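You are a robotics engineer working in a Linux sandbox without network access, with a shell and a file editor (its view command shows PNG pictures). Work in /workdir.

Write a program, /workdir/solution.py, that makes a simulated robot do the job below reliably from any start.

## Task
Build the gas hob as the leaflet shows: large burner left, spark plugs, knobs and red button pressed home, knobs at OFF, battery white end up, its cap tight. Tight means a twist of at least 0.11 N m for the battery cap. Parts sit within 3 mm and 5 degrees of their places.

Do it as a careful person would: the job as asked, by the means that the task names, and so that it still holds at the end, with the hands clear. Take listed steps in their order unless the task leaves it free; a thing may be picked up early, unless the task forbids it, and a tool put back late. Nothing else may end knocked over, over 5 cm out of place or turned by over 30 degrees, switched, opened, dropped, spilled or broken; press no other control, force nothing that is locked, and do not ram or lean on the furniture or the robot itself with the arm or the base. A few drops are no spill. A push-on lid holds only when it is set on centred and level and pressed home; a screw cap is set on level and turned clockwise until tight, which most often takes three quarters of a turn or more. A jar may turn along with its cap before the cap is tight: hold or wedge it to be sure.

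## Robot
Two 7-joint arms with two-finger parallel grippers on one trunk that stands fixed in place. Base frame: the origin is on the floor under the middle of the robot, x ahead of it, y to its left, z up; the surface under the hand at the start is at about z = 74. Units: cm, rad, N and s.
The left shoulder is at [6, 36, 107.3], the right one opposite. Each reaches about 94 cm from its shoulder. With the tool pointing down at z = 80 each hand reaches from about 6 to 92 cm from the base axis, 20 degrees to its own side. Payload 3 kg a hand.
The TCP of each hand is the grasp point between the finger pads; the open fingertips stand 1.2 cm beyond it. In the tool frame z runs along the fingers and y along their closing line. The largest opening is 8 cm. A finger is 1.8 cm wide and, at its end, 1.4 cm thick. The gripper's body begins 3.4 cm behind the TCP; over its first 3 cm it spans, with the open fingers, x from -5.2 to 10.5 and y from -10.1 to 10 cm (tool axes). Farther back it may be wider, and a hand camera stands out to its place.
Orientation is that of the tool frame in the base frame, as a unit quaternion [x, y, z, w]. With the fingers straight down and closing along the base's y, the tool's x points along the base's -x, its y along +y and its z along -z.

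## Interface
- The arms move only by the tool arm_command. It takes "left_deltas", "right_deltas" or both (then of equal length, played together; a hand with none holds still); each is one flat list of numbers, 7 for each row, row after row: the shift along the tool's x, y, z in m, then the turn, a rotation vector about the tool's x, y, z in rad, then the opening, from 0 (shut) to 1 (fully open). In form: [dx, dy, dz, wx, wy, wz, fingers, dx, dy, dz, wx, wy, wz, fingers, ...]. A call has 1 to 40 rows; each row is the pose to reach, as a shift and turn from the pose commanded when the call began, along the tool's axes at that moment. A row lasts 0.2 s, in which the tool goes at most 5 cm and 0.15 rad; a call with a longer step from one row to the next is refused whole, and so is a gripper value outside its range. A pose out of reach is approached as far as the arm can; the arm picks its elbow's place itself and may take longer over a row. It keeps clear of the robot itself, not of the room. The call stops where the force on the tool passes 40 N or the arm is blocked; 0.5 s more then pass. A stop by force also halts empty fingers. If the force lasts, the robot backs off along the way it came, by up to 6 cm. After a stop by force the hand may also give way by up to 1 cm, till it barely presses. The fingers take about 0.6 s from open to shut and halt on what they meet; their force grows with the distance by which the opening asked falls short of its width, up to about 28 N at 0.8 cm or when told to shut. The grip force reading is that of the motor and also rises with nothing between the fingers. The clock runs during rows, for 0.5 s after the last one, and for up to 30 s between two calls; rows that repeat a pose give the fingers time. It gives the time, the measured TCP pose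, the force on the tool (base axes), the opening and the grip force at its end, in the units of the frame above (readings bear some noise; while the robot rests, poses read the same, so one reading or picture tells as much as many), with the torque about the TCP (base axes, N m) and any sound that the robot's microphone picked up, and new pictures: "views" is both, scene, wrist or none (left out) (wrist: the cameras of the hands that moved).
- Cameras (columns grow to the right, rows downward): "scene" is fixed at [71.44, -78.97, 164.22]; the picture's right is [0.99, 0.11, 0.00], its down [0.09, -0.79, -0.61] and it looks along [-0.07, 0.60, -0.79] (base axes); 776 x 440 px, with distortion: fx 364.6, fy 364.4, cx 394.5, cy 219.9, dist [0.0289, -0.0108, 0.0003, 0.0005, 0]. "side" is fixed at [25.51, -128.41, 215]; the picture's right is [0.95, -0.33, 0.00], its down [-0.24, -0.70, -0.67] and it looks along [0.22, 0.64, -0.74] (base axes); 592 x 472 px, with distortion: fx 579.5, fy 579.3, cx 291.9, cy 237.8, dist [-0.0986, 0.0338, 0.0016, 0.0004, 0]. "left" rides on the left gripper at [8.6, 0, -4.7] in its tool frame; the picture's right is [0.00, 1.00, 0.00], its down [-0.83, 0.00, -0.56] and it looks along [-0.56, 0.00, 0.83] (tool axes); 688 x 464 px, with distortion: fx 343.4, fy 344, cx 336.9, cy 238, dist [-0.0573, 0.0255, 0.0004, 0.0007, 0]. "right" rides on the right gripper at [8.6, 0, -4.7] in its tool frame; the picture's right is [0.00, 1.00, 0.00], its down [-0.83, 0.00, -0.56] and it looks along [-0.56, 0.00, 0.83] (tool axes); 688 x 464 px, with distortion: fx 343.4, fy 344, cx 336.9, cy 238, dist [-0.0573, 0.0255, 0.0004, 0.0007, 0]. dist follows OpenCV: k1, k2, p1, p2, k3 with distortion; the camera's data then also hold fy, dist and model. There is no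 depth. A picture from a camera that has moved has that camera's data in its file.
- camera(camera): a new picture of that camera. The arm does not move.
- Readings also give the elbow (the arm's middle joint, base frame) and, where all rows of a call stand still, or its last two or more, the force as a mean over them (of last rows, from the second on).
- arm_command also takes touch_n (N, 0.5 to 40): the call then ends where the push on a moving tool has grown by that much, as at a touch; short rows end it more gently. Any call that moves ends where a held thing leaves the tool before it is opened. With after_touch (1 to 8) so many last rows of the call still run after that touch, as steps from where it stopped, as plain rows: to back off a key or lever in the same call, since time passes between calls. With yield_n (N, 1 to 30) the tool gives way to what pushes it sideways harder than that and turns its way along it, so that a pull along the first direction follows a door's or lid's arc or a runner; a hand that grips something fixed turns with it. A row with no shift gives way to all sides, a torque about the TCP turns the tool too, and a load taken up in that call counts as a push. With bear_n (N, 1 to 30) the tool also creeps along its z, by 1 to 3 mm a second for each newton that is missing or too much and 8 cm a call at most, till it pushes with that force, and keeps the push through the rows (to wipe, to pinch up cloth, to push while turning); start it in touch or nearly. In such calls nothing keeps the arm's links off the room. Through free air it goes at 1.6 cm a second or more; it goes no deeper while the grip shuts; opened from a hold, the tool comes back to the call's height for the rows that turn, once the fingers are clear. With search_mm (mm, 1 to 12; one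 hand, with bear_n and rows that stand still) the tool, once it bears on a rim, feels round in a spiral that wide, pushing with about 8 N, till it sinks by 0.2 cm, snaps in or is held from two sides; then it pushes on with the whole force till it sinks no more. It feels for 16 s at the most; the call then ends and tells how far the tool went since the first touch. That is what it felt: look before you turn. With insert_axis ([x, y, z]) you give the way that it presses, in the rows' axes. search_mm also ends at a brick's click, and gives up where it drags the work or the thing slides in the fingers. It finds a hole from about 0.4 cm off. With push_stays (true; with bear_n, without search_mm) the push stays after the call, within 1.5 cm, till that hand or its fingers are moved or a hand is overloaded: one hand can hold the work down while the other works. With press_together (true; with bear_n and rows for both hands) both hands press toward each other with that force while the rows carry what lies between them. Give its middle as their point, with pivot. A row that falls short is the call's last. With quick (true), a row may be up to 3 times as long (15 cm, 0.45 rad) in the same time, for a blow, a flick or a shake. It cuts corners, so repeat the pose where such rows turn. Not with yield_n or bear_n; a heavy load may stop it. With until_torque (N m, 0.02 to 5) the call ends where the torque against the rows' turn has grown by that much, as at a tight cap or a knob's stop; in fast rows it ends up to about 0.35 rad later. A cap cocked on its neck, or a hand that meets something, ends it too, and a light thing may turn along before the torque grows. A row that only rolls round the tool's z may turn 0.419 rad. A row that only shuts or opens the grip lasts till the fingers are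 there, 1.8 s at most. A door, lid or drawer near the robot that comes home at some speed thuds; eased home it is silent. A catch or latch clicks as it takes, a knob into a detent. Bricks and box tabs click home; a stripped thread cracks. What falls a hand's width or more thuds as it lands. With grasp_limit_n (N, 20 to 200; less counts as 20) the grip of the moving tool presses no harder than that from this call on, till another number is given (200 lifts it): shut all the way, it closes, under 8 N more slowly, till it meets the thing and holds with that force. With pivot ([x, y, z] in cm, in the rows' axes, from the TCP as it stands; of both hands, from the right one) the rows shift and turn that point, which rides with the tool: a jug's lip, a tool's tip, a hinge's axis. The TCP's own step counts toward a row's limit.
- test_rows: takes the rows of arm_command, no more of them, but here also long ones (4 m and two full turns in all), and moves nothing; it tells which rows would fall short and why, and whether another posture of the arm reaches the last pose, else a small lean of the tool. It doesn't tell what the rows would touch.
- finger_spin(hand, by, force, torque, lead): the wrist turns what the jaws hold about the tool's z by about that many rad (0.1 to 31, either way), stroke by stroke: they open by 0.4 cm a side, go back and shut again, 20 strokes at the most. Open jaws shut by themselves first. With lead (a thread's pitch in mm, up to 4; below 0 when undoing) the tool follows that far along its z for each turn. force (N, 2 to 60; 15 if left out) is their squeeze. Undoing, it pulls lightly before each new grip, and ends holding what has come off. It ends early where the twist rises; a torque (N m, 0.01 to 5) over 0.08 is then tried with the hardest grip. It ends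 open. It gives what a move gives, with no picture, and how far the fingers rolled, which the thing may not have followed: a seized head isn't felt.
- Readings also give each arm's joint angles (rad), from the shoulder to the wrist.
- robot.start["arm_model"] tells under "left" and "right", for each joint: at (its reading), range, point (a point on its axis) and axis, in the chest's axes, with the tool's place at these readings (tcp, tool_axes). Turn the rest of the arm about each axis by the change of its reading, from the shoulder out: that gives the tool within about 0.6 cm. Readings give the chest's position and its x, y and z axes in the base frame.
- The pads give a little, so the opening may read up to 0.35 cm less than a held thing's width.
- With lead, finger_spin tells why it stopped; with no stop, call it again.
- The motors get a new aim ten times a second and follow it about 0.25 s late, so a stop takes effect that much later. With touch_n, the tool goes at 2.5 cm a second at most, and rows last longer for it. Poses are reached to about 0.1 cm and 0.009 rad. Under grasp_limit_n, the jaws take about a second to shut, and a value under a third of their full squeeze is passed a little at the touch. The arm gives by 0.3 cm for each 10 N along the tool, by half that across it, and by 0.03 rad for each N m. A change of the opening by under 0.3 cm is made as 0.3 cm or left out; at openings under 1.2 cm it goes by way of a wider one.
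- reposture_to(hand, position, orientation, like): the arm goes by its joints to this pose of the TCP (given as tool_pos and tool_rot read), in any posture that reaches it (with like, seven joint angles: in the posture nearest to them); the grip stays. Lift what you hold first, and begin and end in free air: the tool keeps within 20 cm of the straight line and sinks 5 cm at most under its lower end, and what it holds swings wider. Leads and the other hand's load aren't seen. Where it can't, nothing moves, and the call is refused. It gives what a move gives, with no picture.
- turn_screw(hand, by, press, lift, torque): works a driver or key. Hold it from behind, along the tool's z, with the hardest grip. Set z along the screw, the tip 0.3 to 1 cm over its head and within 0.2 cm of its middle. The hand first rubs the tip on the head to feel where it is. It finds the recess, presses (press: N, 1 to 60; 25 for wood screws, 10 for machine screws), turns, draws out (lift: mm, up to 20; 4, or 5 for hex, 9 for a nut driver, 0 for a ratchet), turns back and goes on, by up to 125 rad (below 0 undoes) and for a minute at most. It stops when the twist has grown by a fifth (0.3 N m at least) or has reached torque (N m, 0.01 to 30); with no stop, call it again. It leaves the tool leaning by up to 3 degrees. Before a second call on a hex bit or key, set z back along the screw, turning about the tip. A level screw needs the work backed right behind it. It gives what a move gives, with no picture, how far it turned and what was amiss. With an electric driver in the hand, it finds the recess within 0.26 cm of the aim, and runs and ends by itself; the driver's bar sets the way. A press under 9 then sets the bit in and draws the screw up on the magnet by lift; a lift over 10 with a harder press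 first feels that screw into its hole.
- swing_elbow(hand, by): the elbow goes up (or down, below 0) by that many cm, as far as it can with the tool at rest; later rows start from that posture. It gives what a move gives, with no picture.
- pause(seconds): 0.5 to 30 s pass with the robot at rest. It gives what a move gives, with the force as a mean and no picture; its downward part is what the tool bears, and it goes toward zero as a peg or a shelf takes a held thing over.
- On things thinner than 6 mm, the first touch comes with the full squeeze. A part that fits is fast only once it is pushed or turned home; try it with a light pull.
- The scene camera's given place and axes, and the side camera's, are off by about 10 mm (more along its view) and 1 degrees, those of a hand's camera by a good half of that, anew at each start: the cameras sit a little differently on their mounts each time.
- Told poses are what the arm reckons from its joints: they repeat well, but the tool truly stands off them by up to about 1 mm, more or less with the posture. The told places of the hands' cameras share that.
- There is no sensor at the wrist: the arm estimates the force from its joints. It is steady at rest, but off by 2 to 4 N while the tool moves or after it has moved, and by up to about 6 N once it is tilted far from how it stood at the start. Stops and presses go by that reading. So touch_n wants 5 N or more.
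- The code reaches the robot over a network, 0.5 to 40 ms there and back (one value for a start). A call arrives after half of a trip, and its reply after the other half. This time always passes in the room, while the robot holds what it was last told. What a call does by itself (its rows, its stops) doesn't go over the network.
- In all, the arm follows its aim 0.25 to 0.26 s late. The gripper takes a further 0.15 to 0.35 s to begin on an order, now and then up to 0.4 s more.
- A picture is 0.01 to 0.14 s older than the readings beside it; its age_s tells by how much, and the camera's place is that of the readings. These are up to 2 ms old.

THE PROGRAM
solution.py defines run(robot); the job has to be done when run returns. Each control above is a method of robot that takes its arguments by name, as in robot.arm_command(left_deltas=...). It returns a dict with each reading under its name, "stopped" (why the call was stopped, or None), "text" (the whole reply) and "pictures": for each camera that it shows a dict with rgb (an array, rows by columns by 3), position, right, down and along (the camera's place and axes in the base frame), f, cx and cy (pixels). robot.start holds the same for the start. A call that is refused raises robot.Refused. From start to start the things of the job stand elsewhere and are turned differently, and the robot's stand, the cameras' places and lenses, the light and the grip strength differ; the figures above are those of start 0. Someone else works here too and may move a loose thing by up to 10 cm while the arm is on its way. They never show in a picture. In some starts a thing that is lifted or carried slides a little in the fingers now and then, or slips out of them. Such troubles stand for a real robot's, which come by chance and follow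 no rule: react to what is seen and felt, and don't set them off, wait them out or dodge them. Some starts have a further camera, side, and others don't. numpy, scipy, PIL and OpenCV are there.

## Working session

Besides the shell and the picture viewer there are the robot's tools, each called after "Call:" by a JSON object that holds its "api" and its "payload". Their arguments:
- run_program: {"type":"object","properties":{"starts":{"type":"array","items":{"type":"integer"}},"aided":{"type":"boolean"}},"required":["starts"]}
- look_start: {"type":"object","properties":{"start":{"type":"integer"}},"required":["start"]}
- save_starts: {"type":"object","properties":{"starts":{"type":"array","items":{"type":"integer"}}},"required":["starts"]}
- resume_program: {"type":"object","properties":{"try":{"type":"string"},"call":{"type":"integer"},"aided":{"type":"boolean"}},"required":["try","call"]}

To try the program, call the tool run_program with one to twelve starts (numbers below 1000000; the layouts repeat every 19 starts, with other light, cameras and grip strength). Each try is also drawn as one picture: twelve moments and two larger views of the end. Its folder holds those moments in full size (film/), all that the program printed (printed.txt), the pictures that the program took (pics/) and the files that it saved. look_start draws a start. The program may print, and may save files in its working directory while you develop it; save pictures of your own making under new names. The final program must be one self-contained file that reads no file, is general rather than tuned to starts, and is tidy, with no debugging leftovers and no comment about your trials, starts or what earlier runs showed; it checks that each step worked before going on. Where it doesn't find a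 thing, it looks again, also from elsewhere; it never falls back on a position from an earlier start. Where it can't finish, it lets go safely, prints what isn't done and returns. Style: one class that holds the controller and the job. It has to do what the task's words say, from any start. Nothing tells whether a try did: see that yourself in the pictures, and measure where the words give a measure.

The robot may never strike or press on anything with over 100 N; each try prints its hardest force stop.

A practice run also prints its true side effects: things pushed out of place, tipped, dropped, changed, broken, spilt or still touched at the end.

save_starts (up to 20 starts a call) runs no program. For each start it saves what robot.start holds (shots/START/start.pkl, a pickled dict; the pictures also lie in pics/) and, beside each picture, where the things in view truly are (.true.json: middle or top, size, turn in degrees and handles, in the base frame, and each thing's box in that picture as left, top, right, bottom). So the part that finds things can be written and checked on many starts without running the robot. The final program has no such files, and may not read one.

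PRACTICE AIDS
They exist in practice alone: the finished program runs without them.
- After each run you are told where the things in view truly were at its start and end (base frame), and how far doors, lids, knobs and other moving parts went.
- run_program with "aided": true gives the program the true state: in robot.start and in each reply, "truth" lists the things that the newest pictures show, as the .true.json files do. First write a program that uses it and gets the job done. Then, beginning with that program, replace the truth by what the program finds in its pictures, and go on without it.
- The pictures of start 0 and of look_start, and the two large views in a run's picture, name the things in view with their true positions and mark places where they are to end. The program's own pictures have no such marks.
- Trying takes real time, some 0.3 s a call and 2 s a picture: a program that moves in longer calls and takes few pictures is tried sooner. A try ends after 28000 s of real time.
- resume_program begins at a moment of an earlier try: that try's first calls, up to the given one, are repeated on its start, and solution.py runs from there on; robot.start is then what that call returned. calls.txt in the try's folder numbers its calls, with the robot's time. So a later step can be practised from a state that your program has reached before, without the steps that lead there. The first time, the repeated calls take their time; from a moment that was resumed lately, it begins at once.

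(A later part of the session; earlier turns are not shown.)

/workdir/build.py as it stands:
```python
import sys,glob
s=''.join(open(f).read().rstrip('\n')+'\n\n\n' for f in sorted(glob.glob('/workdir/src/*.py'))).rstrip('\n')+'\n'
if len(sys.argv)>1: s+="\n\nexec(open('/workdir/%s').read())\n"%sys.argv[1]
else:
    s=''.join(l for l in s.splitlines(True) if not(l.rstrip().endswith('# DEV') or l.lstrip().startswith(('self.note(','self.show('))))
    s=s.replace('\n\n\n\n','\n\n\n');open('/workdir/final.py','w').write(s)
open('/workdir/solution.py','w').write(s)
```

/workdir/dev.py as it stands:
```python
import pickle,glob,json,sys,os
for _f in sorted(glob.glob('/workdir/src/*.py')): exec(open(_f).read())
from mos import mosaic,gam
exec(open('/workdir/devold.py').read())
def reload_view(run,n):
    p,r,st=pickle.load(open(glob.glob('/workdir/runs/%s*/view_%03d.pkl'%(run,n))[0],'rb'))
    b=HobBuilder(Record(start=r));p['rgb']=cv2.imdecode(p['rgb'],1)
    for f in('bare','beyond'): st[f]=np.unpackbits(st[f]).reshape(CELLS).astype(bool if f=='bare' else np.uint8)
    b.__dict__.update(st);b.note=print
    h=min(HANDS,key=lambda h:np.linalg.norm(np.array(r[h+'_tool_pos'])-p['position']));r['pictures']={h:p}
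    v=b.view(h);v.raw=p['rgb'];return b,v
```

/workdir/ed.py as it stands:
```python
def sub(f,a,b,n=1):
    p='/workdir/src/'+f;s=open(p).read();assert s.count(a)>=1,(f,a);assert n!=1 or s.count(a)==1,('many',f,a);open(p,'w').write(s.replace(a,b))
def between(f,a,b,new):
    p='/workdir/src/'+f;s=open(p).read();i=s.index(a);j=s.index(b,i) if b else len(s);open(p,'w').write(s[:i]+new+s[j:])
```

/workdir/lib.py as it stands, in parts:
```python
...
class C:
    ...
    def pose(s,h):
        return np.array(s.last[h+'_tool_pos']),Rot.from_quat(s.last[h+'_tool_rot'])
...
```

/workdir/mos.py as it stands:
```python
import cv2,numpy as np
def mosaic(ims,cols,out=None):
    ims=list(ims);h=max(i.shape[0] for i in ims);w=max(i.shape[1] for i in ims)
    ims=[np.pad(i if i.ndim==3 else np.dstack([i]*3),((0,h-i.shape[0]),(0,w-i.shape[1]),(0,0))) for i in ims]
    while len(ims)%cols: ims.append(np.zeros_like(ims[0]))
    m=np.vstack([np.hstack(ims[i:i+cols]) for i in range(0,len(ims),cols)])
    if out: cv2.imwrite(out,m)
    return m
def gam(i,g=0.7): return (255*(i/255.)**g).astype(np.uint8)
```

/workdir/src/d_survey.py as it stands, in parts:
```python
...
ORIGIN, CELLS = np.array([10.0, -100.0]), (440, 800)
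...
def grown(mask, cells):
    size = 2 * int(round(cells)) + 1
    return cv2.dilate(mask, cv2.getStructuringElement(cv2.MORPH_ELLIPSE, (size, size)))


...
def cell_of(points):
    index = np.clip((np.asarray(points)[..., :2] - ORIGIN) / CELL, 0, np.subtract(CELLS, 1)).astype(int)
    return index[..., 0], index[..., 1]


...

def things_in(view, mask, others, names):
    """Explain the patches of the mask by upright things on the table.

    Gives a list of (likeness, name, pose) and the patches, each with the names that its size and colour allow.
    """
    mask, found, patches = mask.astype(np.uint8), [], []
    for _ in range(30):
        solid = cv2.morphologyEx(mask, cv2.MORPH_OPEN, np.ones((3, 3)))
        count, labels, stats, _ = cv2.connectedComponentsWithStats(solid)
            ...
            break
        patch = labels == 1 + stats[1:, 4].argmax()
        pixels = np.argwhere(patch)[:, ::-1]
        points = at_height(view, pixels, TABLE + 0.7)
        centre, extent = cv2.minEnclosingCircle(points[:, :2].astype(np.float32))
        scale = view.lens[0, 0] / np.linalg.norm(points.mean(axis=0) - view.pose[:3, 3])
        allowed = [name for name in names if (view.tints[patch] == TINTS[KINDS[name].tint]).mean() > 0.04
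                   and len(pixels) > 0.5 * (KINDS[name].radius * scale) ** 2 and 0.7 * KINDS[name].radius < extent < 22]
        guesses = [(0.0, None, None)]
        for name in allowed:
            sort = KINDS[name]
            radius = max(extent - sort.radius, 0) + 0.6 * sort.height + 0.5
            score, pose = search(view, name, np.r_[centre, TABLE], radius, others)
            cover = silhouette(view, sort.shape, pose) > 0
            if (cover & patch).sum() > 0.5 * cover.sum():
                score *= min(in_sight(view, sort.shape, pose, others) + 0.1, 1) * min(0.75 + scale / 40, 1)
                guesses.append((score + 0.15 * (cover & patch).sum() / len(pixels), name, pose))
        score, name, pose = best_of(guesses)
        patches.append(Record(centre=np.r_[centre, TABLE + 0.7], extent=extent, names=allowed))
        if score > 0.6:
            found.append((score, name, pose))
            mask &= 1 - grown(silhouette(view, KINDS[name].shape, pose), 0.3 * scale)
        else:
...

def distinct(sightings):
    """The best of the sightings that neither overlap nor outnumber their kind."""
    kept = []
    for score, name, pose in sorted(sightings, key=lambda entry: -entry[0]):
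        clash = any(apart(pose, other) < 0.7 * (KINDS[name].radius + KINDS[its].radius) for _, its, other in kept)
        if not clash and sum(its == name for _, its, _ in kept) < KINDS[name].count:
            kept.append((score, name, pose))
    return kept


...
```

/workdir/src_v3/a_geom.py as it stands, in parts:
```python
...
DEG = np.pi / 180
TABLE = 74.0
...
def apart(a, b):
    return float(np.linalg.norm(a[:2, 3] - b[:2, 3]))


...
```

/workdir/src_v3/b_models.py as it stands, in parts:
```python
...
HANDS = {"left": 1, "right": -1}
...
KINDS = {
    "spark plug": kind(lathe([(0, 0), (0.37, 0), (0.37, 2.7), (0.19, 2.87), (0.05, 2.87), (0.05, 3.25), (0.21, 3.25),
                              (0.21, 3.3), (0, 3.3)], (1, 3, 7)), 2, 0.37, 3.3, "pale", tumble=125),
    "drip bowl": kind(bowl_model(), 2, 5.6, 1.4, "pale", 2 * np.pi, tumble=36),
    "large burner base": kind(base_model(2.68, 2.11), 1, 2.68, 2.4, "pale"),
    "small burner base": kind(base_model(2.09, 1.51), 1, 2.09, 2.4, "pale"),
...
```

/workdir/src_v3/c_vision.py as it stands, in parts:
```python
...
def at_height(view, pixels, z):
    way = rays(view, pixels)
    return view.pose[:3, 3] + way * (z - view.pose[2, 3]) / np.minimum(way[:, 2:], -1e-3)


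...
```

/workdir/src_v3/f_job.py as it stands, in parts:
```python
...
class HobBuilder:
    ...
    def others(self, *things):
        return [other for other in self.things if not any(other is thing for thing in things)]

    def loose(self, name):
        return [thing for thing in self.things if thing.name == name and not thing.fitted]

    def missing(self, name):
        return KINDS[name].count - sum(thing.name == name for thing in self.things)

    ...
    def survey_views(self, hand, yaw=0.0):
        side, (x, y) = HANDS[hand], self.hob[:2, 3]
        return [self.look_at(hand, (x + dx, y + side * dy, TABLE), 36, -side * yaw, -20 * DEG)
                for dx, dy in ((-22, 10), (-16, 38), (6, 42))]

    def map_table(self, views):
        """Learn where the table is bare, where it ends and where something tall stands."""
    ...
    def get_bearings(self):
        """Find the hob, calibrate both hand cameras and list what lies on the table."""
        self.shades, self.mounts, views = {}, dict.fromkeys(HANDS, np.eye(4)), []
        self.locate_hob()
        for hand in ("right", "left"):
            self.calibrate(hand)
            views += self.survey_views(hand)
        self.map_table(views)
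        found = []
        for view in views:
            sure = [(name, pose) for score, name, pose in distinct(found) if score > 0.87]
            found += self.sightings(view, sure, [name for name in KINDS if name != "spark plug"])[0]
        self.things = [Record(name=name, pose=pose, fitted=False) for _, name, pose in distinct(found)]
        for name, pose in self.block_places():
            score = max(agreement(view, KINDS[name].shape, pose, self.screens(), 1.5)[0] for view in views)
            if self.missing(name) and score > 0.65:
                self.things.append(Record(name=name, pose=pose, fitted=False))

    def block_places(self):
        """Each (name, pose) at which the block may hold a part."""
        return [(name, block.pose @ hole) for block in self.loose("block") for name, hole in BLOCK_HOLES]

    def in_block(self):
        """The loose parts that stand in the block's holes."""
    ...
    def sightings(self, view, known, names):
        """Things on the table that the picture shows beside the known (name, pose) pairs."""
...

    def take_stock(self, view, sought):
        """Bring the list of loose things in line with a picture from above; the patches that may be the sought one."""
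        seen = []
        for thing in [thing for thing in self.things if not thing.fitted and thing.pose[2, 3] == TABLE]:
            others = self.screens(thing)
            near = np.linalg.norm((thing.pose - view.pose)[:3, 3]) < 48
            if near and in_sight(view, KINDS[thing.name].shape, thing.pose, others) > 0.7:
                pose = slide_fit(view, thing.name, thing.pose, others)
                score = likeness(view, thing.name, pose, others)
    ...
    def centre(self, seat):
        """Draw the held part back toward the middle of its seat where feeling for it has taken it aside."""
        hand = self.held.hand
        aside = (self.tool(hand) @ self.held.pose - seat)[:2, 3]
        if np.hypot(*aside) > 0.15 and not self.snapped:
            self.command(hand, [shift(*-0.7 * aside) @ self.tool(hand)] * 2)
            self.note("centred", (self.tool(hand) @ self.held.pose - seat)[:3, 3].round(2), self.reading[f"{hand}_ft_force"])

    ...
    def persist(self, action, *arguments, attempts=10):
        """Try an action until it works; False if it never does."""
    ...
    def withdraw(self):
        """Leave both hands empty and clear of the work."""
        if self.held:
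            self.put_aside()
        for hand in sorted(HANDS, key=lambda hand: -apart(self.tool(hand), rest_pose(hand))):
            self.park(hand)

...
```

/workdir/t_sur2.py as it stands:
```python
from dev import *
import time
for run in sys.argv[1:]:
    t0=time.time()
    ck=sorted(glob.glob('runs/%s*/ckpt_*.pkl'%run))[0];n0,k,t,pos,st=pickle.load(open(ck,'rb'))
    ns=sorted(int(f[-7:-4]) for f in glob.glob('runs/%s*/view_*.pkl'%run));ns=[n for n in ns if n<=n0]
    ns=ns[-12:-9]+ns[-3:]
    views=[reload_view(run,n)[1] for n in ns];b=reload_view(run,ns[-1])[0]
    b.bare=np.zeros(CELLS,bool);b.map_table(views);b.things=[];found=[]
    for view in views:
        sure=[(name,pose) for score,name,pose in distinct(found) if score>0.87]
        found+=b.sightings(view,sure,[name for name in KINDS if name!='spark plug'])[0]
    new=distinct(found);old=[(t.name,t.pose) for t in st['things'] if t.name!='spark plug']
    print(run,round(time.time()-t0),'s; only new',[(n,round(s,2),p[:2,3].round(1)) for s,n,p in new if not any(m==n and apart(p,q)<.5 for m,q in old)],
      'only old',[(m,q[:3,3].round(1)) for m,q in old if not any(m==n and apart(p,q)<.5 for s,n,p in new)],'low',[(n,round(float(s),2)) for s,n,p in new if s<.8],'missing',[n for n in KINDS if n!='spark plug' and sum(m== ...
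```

View /workdir/v/a.png

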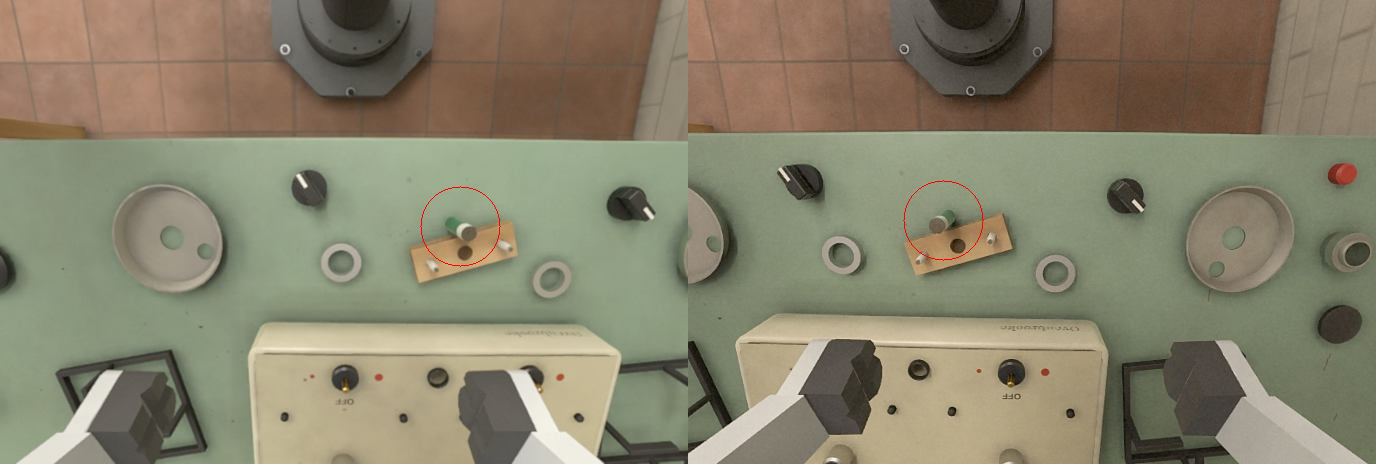

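```bash
cd /workdir && python3 - <<'E'
from ed import *
sub('d_survey.py','(cover & patch).sum() > 0.5 * cover.sum()','(cover & patch).sum() > 0.35 * cover.sum()')
E
R=$(ls runs | grep -E '^0(36|37|40|41)_' | sed 's/\(_start[0-9]*\).*/\1/' | sort -u); A=$(echo "$R" | awk 'NR%2==0'); B=$(echo "$R" | awk 'NR%2==1'); (OMP_NUM_THREADS=1 timeout 560 python3 t_sur2.py $A > o1.txt 2>&1 &) ; OMP_NUM_THREADS=1 timeout 560 python3 t_sur2.py $B > o2.txt 2>&1; sleep 10; cat o1.txt o2.txt | sort | grep -v 'only new \[\] only old \[\] low \[\] missing \[\]' | cut -c1-250; cat o1.txt o2.txt | wc -l
```

```text
036_start40 8 s; only new [] only old [] low [('small burner base', 0.73)] missing []
036_start56 8 s; only new [] only old [('battery', array([ 40.9, -16.1,  74.4]))] low [] missing ['battery']
037_start44 9 s; only new [] only old [] low [('small burner base', 0.7)] missing []
037_start45 8 s; only new [] only old [] low [('small burner base', 0.71)] missing []
040_start58 8 s; only new [] only old [] low [('pan support', 0.79)] missing []
040_start62 10 s; only new [] only old [] low [('battery cap', 0.77)] missing []
040_start64 8 s; only new [] only old [] low [('small burner base', 0.75)] missing []
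041_start63 9 s; only new [('small burner base', np.float64(0.75), array([83.3, 34. ]))] only old [] low [('small burner base', 0.75)] missing []
041_start66 7 s; only new [] only old [] low [] missing ['battery']
041_start67 9 s; only new [] only old [] low [('pan support', 0.78), ('small burner base', 0.76), ('battery cap', 0.7)] missing []
041_start68 8 s; only new [] only old [] low [('battery cap', 0.78)] missing []
041_start70 9 s; only new [] only old [] low [('red button', 0.8)] missing []
041_start71 9 s; only new [] only old [] low [('small burner base', 0.7)] missing []
041_start75 9 s; only new [] only old [('battery', array([ 40.8, -16. ,  74.4]))] low [('block', 0.7)] missing ['battery']
28
```

```bash
cd /workdir && cat > t_miss2.py <<'E'
from dev import *
src=open('src/d_survey.py').read()
f=src[src.index('def things_in'):src.index('def distinct')].replace("            if (cover & patch)","            print('    ',name,round(score,2),pose[:2,3].round(1),(cover&patch).sum(),cover.sum()) if np.hypot(centre[0]-45.3,centre[1]-7.2)<6 else 0\n            if (cover & patch)").replace("        guesses = [","        print('patch',np.round(centre,1),round(extent,1),len(pixels),allowed) if np.hypot(centre[0]-45.3,centre[1]-7.2)<6 else 0\n        guesses = [")
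exec(f)
V=[reload_view('041_start66',n)[1] for n in (16,18,20,36,38,40)];b=reload_view('041_start66',40)[0];b.bare=np.zeros(CELLS,bool);b.map_table(V)
for v in (V[0],V[3]):
    print('--');b.sightings(v,[],[name for name in KINDS if name!='spark plug'])
E
python3 t_miss2.py
```

```text
--
--
```

```bash
cd /workdir && cat >> t_miss2.py <<'E'
I=[]
for v in (V[0],V[3]):
    pixels = np.stack(np.meshgrid(*map(np.arange, v.clear.shape[::-1])), axis=-1)
    on=grown(b.beyond,2)[cell_of(at_height(v,pixels,TABLE))].reshape(v.clear.shape)==0
    pal=np.array([[0,90,0],[200,200,200],[30,30,30],[0,150,200],[0,0,255],[0,255,0]],np.uint8)
    im=pal[v.tints];im[~on]//=3;I.append(im)
    r=b.sightings(v,[],[name for name in KINDS if name!='spark plug'])
    print([(n,round(s,2),p[:2,3].round(1)) for s,n,p in r[0]]);print([(p.centre.round(1),round(p.extent,1),len(p.names)) for p in r[1]])
mosaic(I,2,'v/a.png')
E
python3 t_miss2.py
```

```text
--
--
[('drip bowl', np.float64(0.95), array([ 46.9, -21.8])), ('block', np.float64(0.96), array([48.2,  8.1])), ('knob', np.float64(1.02), array([41.8, -7.4])), ('knob', np.float64(0.76), array([43.3, 24.9])), ('bezel', np.float64(0.97), array([49.4, -4.3])), ('bezel', np.float64(1.0), array([51.3, 18.1])), ('battery', np.float64(0.9), array([45.5,  7.1]))]
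[(array([ 47.1, -22. ,  74.7]), 5.9, 4), (array([48.2,  8.4, 74.7]), 5.8, 8), (array([73.1, 33.5, 74.7]), 5.2, 4), (array([41.9, -7.5, 74.7]), 1.8, 5), (array([43.8, 25.6, 74.7]), 2.5, 7), (array([49.4, -4.2, 74.7]), 2.2, 3), (array([51.4, 18.2, 74.7]), 2.2, 3), (array([ 70.6, -23.7,  74.7]), 4.2, 4), (array([62.9, 32.5, 74.7]), 3.4, 4), (array([ 64.1, -34.4,  74.7]), 3.2, 4), (array([45.3,  7.4, 74.7]), 1.2, 1), (array([ 50.3, -40.1,  74.7]), 1.3, 2), (array([ 60.8, -24.2,  74.7]), 1.4, 2)]
[('drip bowl', np.float64(1.0), array([47.5, 36.9])), ('block', np.float64(0.87), array([48. ,  8.3])), ('small burner cap', np.float64(1.03), array([57.3, 50.3])), ('knob', np.float64(1.01), array([41.6, -7.3])), ('small burner base', np.float64(0.87), array([48.6, 48.6])), ('knob', np.float64(0.99), array([43.1, 25. ])), ('bezel', np.float64(1.02), array([51.2, 18.2])), ('bezel', np.float64(1.02), array([49.2, -4.2])), ('red button', np.float64(0.96), array([40.8, 47. ])), ('battery', np.float64(0.91), array([45.3,  7.1]))]
[(array([47.7, 37.4, 74.7]), 5.8, 4), (array([48.2,  8.1, 74.7]), 5.7, 11), (array([ 47.5, -20. ,  74.7]), 5.2, 8), (array([68.9, 31.7, 74.7]), 8.8, 4), (array([57.4, 50.3, 74.7]), 2.5, 4), (array([41.3, -7.5, 74.7]), 2.3, 7), (array([49. , 49.7, 74.7]), 2.3, 7), (array([43.4, 25.3, 74.7]), 2.0, 6), (array([ 64.5, -23.1,  74.7]), 4.6, 4), (array([51.2, 18.2, 74.7]), 2.2, 3), (array([49.3, -4.2, 74.7]), 2.2, 3), (array([40.8, 46.9, 74.7]), 1.7, 6), (array([45.6,  6.6, 74.7]), 1.6, 3)]
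```

View /workdir/v/a.png

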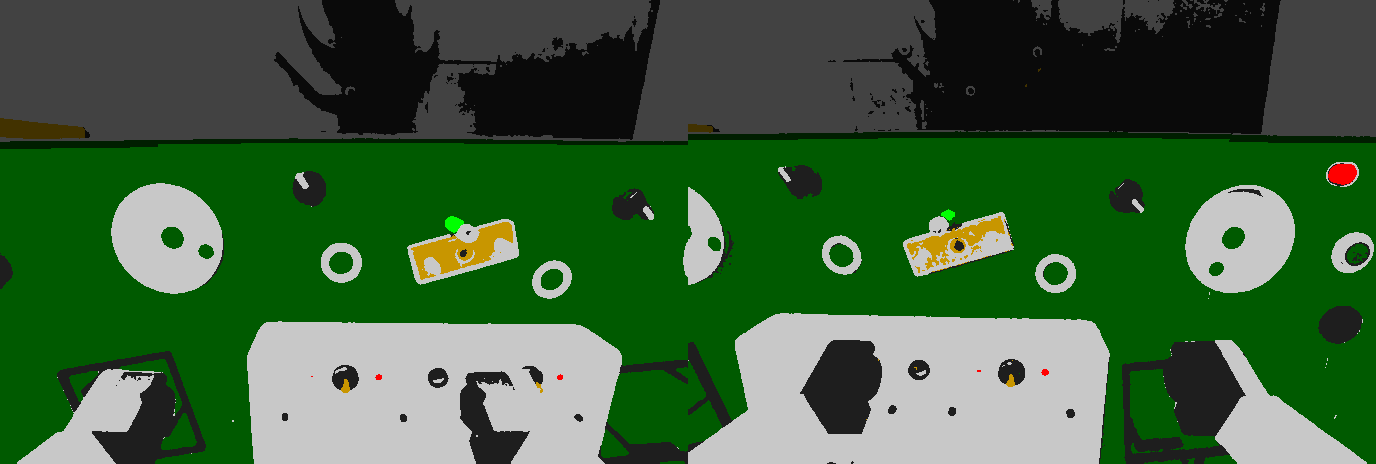

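```bash
cd /workdir && python3 - <<'E'
from ed import *
sub('d_survey.py','(cover & patch).sum() > 0.35 * cover.sum()','(cover & patch).sum() > 0.5 * cover.sum()')
sub('d_survey.py','''    kept = []
    for score, name, pose in sorted(sightings, key=lambda entry: -entry[0]):
        clash = any(apart(pose, other) < 0.7 * (KINDS[name].radius + KINDS[its].radius) for _, its, other in kept)
''','''    kept, half_widths = [], {name: 2.0 if name == "block" else sort.radius for name, sort in KINDS.items()}
    for score, name, pose in sorted(sightings, key=lambda entry: -entry[0]):
        clash = any(apart(pose, other) < 0.7 * (half_widths[name] + half_widths[its]) for _, its, other in kept)
''')
sub('f_job.py','''            if self.missing(name) and score > 0.65:
                self.things.append(Record(name=name, pose=pose, fitted=False))

''','''            if self.missing(name) and score > 0.65:
                self.things.append(Record(name=name, pose=pose, fitted=False))
        for hand in HANDS:
            if any(map(self.missing, KINDS)):
                for view in self.survey_views(hand, 60 * DEG):
                    self.take_stock(view)

''')
sub('f_job.py','def take_stock(self, view, sought):','def take_stock(self, view, sought=None):')
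E
grep -n "def block_model" -A8 src/b_models.py
R=$(ls runs | grep -E '^0(36|37|40|41)_' | sed 's/\(_start[0-9]*\).*/\1/' | sort -u); A=$(echo "$R" | awk 'NR%2==0'); B=$(echo "$R" | awk 'NR%2==1'); (OMP_NUM_THREADS=1 timeout 560 python3 t_sur2.py $A > o1.txt 2>&1 &) ; OMP_NUM_THREADS=1 timeout 560 python3 t_sur2.py $B > o2.txt 2>&1; sleep 10; cat o1.txt o2.txt | sort | grep -v 'only new \[\] only old \[\] low .* missing \[\]' | cut -c1-250; cat o1.txt o2.txt | wc -l
```

```text
90:def block_model():
91-    return union(box((-1.78, -5.16, 0), (1.78, 5.16, 1.55)), drawn(circle(0, 0, 1.55, 0.77)))
92-
93-
94-def kind(shape, count, radius, height, tint, period=0.0, tumble=180):
95-    """period is the turn after which the thing looks the same (0 if round), tumble the most that it lies tilted."""
96-    return Record(shape=shape, count=count, radius=radius, height=height, tint=tint, period=period, tumble=tumble * DEG,
97-                  slender=height > 2 * radius)
98-
036_start56 8 s; only new [] only old [('battery', array([ 40.9, -16.1,  74.4]))] low [] missing ['battery']
041_start63 9 s; only new [('small burner base', np.float64(0.75), array([83.3, 34. ]))] only old [] low [('small burner base', 0.75)] missing []
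041_start66 7 s; only new [('battery', np.float64(0.91), array([45.3,  7.1]))] only old [] low [] missing []
041_start75 9 s; only new [] only old [('battery', array([ 40.8, -16. ,  74.4]))] low [('block', 0.7)] missing ['battery']
28
```

```bash
cd /workdir && cat > x_second.py <<'E'
bp=b.block_places;gone=[]
def block_places():
    if not gone:
        for n in ('knob','large burner cap'):
            t=b.loose(n)[0];gone.append(t);b.things=b.others(t)
    return bp()
b.block_places=block_places
print('ok',b.persist(b.get_bearings,attempts=1),'missing',[n for n in KINDS if b.missing(n)],'leads',b.leads)
for t in gone: print(t.name,t.pose[:2,3].round(1),[o.pose[:2,3].round(1) for o in b.loose(t.name)])
b.withdraw()
E
echo '{"early":"x_second.py"}' > cfg.json; python3 build.py devhook.py
```

```text
(no output)
```

Call:
{"api": "run_program", "payload": {"starts": [63,66], "aided": true}}

```text
start 63: the program crashed; ended at 5 s after 2 calls; force stops 0; side effects: none; picture: runs/042_start63/film.png
truly, at the start (base frame, cm): gas hob middle [71.4, 5.1, 78.2], turned -88.0 degrees; drip bowl middle [56.4, 36.1, 74.7], turned -160.0 degrees; large burner base middle [57.2, -50.4, 75.2], turned 5.0 degrees; large flame ring middle [70.0, 59.9, 74.5], turned -68.0 degrees; large burner cap middle [63.1, -37.0, 74.6], turned -7.0 degrees; pan support middle [72.1, 34.6, 76.7], turned -91.0 degrees; knob bezel middle [50.7, 11.0, 74.4], turned 132.0 degrees; drip bowl middle [57.4, -22.0, 74.7], turned 5.0 degrees; small burner base middle [83.4, 34.0, 75.2], turned -22.0 degrees; small flame ring middle [70.2, -47.7, 74.5], turned 52.0 degrees; small burner cap middle [58.4, 49.1, 74.6], turned -106.0 degrees; pan support middle [79.9,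 -31.9, 76.7], turned -96.0 degrees; knob bezel middle [77.9, -17.4, 74.4], turned -159.0 degrees; igniter battery middle [56.1, 10.4, 76.5], turned 23.0 degrees; spark plug middle [52.2, 1.4, 76.1], turned -86.0 degrees; hob knob middle [51.5, 21.8, 75.2], turned -131.0 degrees
truly, at the end (base frame, cm): gas hob middle [71.4, 5.1, 78.2], turned -88.0 degrees; drip bowl middle [56.4, 36.1, 74.7], turned -160.0 degrees; large burner base middle [57.2, -50.4, 75.2], turned 5.0 degrees; large flame ring middle [70.0, 59.9, 74.5], turned -68.0 degrees; large burner cap middle [63.1, -37.0, 74.6], turned -7.0 degrees; pan support middle [72.1, 34.6, 76.7], turned -91.0 degrees; knob bezel middle [50.7, 11.0, 74.4], turned 132.0 degrees; drip bowl middle [57.4, -22.0, 74.7], turned 5.0 degrees; small burner base middle [83.4, 34.0, 75.2], turned -22.0 degrees; small flame ring middle [70.2, -47.7, 74.5], turned 52.0 degrees; small burner cap middle [58.4, 49.1, 74.6], turned -106.0 degrees; pan support middle [79.9, -31.9, 76.7], turned -96.0 degrees; knob bezel middle [77.9, -17.4, 74.4], turned -159.0 degrees; igniter battery middle [56.1, 10.4, 76.5], turned 23.0 degrees; spark plug middle [52.2, 1.4, 76.1], turned -86.0 degrees; hob knob middle [51.5, 21.8, 75.2], turned -131.0 degrees
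Traceback (most recent call last):
  File "<string>", line 74, in run
  File "<string>", line 8, in <module>
  File "solution.py", line 2108, in persist
    action(*arguments)
    ~~~~~~^^^^^^^^^^^^
  File "solution.py", line 1463, in get_bearings
    self.locate_hob()
    ~~~~~~~~~~~~~~~^^
  File "solution.py", line 1407, in locate_hob
    score, pose = find_hob(self.view(hand), guess, 24, np.arange(-24, 25, 2) * DEG, (-2, 0, 2))
                           ~~~~~~~~~^^^^^^
  File "<string>", line 38, in view
_pickle.PicklingError: Can't pickle <function block_places at 0x7f0be931ca40>: import of module '<run_path>' failed

start 66: the program crashed; ended at 4 s after 2 calls; force stops 0; side effects: none; picture: runs/042_start66/film.png
truly, at the start (base frame, cm): gas hob middle [67.8, 4.8, 78.2], turned -91.0 degrees; drip bowl middle [47.5, 36.9, 74.7], turned -112.0 degrees; large burner base middle [65.9, -49.7, 75.2], turned -82.0 degrees; large flame ring middle [80.1, 55.3, 74.5], turned -37.0 degrees; large burner cap middle [50.1, -42.5, 74.6], turned 41.0 degrees; pan support middle [68.7, 33.9, 76.7], turned -84.0 degrees; knob bezel middle [51.3, 18.2, 74.4], turned 180.0 degrees; drip bowl middle [46.9, -21.7, 74.7], turned -24.0 degrees; small burner base middle [48.6, 48.6, 75.2], turned 9.0 degrees; small flame ring middle [79.9, -44.4, 74.5], turned -105.0 degrees; small burner cap middle [57.3, 50.3, 74.6], turned 0.0 degrees; pan support middle [68.2, -28.9, 76.7], turned -78.0 degrees; knob bezel middle [49.4, -4.2, 74.4], turned 81.0 degrees; igniter battery middle [45.4, 7.1, 76.5], turned 96.0 degrees; spark plug middle [47.2, 11.7, 76.1], turned -74.0 degrees; hob knob middle [43.2, 25.0, 75.2], turned -45.0 degrees
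truly, at the end (base frame, cm): gas hob middle [67.8, 4.8, 78.2], turned -91.0 degrees; drip bowl middle [47.5, 36.9, 74.7], turned -112.0 degrees; large burner base middle [65.9, -49.7, 75.2], turned -82.0 degrees; large flame ring middle [80.1, 55.3, 74.5], turned -37.0 degrees; large burner cap middle [50.1, -42.5, 74.6], turned 41.0 degrees; pan support middle [68.7, 33.9, 76.7], turned -84.0 degrees; knob bezel middle [51.3, 18.2, 74.4], turned 180.0 degrees; drip bowl middle [46.9, -21.7, 74.7], turned -24.0 degrees; small burner base middle [48.6, 48.6, 75.2], turned 9.0 degrees; small flame ring middle [79.9, -44.4, 74.5], turned -105.0 degrees; small burner cap middle [57.3, 50.3, 74.6], turned 0.0 degrees; pan support middle [68.2, -28.9, 76.7], turned -78.0 degrees; knob bezel middle [49.4, -4.2, 74.4], turned 81.0 degrees; igniter battery middle [45.4, 7.1, 76.5], turned 96.0 degrees; spark plug middle [47.2, 11.7, 76.1], turned -74.0 degrees; hob knob middle [43.2, 25.0, 75.2], turned -45.0 degrees
Traceback (most recent call last):
  File "<string>", line 74, in run
  File "<string>", line 8, in <module>
  File "solution.py", line 2108, in persist
    action(*arguments)
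    ~~~~~~^^^^^^^^^^^^
  File "solution.py", line 1463, in get_bearings
    self.locate_hob()
    ~~~~~~~~~~~~~~~^^
  File "solution.py", line 1407, in locate_hob
    score, pose = find_hob(self.view(hand), guess, 24, np.arange(-24, 25, 2) * DEG, (-2, 0, 2))
                           ~~~~~~~~~^^^^^^
  File "<string>", line 38, in view
_pickle.PicklingError: Can't pickle <function block_places at 0x7f8d622e8a40>: import of module '<run_path>' failed
```

```bash
cd /workdir && sed -i 's/^def block_places():/def block_places(s):/; s/^b.block_places=block_places/type(b).block_places=block_places/' x_second.py && python3 build.py devhook.py
```

```text
(no output)
```

Call:
{"api": "run_program", "payload": {"starts": [63,66], "aided": true}}

```text
start 63: the program ran to its end; ended at 117 s after 56 calls; force stops 0; side effects: none; picture: runs/043_start63/film.png
truly, at the start (base frame, cm): gas hob middle [71.4, 5.1, 78.2], turned -88.0 degrees; drip bowl middle [56.4, 36.1, 74.7], turned -160.0 degrees; large burner base middle [57.2, -50.4, 75.2], turned 5.0 degrees; large flame ring middle [70.0, 59.9, 74.5], turned -68.0 degrees; large burner cap middle [63.1, -37.0, 74.6], turned -7.0 degrees; pan support middle [72.1, 34.6, 76.7], turned -91.0 degrees; knob bezel middle [50.7, 11.0, 74.4], turned 132.0 degrees; drip bowl middle [57.4, -22.0, 74.7], turned 5.0 degrees; small burner base middle [83.4, 34.0, 75.2], turned -22.0 degrees; small flame ring middle [70.2, -47.7, 74.5], turned 52.0 degrees; small burner cap middle [58.4, 49.1, 74.6], turned -106.0 degrees; pan support middle [79.9, -31.9, 76.7], turned -96.0 degrees; knob bezel middle [77.9, -17.4, 74.4], turned -159.0 degrees; igniter battery middle [56.1, 10.4, 76.5], turned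 23.0 degrees; spark plug middle [52.2, 1.4, 76.1], turned -86.0 degrees; hob knob middle [51.5, 21.8, 75.2], turned -131.0 degrees
truly, at the end (base frame, cm): gas hob middle [71.4, 5.1, 78.2], turned -88.0 degrees; drip bowl middle [56.4, 36.1, 74.7], turned -160.0 degrees; large burner base middle [57.2, -50.4, 75.2], turned 5.0 degrees; large flame ring middle [70.0, 59.9, 74.5], turned -68.0 degrees; large burner cap middle [63.1, -37.0, 74.6], turned -7.0 degrees; pan support middle [72.1, 34.6, 76.7], turned -91.0 degrees; knob bezel middle [50.7, 11.0, 74.4], turned 132.0 degrees; drip bowl middle [57.4, -22.0, 74.7], turned 5.0 degrees; small burner base middle [83.4, 34.0, 75.2], turned -22.0 degrees; small flame ring middle [70.2, -47.7, 74.5], turned 52.0 degrees; small burner cap middle [58.4, 49.1, 74.6], turned -106.0 degrees; pan support middle [79.9, -31.9, 76.7], turned -96.0 degrees; knob bezel middle [77.9, -17.4, 74.4], turned -159.0 degrees; igniter battery middle [56.1, 10.4, 76.5], turned 23.0 degrees; spark plug middle [52.2, 1.4, 76.1], turned -86.0 degrees; hob knob middle [51.5, 21.8, 75.2], turned -131.0 degrees
ok True missing [] leads {}
knob [ 45.7 -11. ] [array([51.5, 21.8]), array([ 45.7, -11. ])]
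large burner cap [ 63.1 -36.9] [array([ 63.1, -37. ])]

start 66: the program ran to its end; ended at 113 s after 56 calls; force stops 0; side effects: none; picture: runs/043_start66/film.png
truly, at the start (base frame, cm): gas hob middle [67.8, 4.8, 78.2], turned -91.0 degrees; drip bowl middle [47.5, 36.9, 74.7], turned -112.0 degrees; large burner base middle [65.9, -49.7, 75.2], turned -82.0 degrees; large flame ring middle [80.1, 55.3, 74.5], turned -37.0 degrees; large burner cap middle [50.1, -42.5, 74.6], turned 41.0 degrees; pan support middle [68.7, 33.9, 76.7], turned -84.0 degrees; knob bezel middle [51.3, 18.2, 74.4], turned 180.0 degrees; drip bowl middle [46.9, -21.7, 74.7], turned -24.0 degrees; small burner base middle [48.6, 48.6, 75.2], turned 9.0 degrees; small flame ring middle [79.9, -44.4, 74.5], turned -105.0 degrees; small burner cap middle [57.3, 50.3, 74.6], turned 0.0 degrees; pan support middle [68.2, -28.9, 76.7], turned -78.0 degrees; knob bezel middle [49.4, -4.2, 74.4], turned 81.0 degrees; igniter battery middle [45.4, 7.1, 76.5], turned 96.0 degrees; spark plug middle [47.2, 11.7, 76.1], turned -74.0 degrees; hob knob middle [43.2, 25.0, 75.2], turned -45.0 degrees
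truly, at the end (base frame, cm): gas hob middle [67.8, 4.8, 78.2], turned -91.0 degrees; drip bowl middle [47.5, 36.9, 74.7], turned -112.0 degrees; large burner base middle [65.9, -49.7, 75.2], turned -82.0 degrees; large flame ring middle [80.1, 55.3, 74.5], turned -37.0 degrees; large burner cap middle [50.1, -42.5, 74.6], turned 41.0 degrees; pan support middle [68.7, 33.9, 76.7], turned -84.0 degrees; knob bezel middle [51.3, 18.2, 74.4], turned 180.0 degrees; drip bowl middle [46.9, -21.7, 74.7], turned -24.0 degrees; small burner base middle [48.6, 48.6, 75.2], turned 9.0 degrees; small flame ring middle [79.9, -44.4, 74.5], turned -105.0 degrees; small burner cap middle [57.3, 50.3, 74.6], turned 0.0 degrees; pan support middle [68.2, -28.9, 76.7], turned -78.0 degrees; knob bezel middle [49.4, -4.2, 74.4], turned 81.0 degrees; igniter battery middle [45.4, 7.1, 76.5], turned 96.0 degrees; spark plug middle [47.2, 11.7, 76.1], turned -74.0 degrees; hob knob middle [43.2, 25.0, 75.2], turned -45.0 degrees
ok True missing [] leads {}
knob [41.8 -7.3] [array([43. , 25.1]), array([41.8, -7.4])]
large burner cap [ 50.1 -42.5] [array([ 50.1, -42.5])]
```

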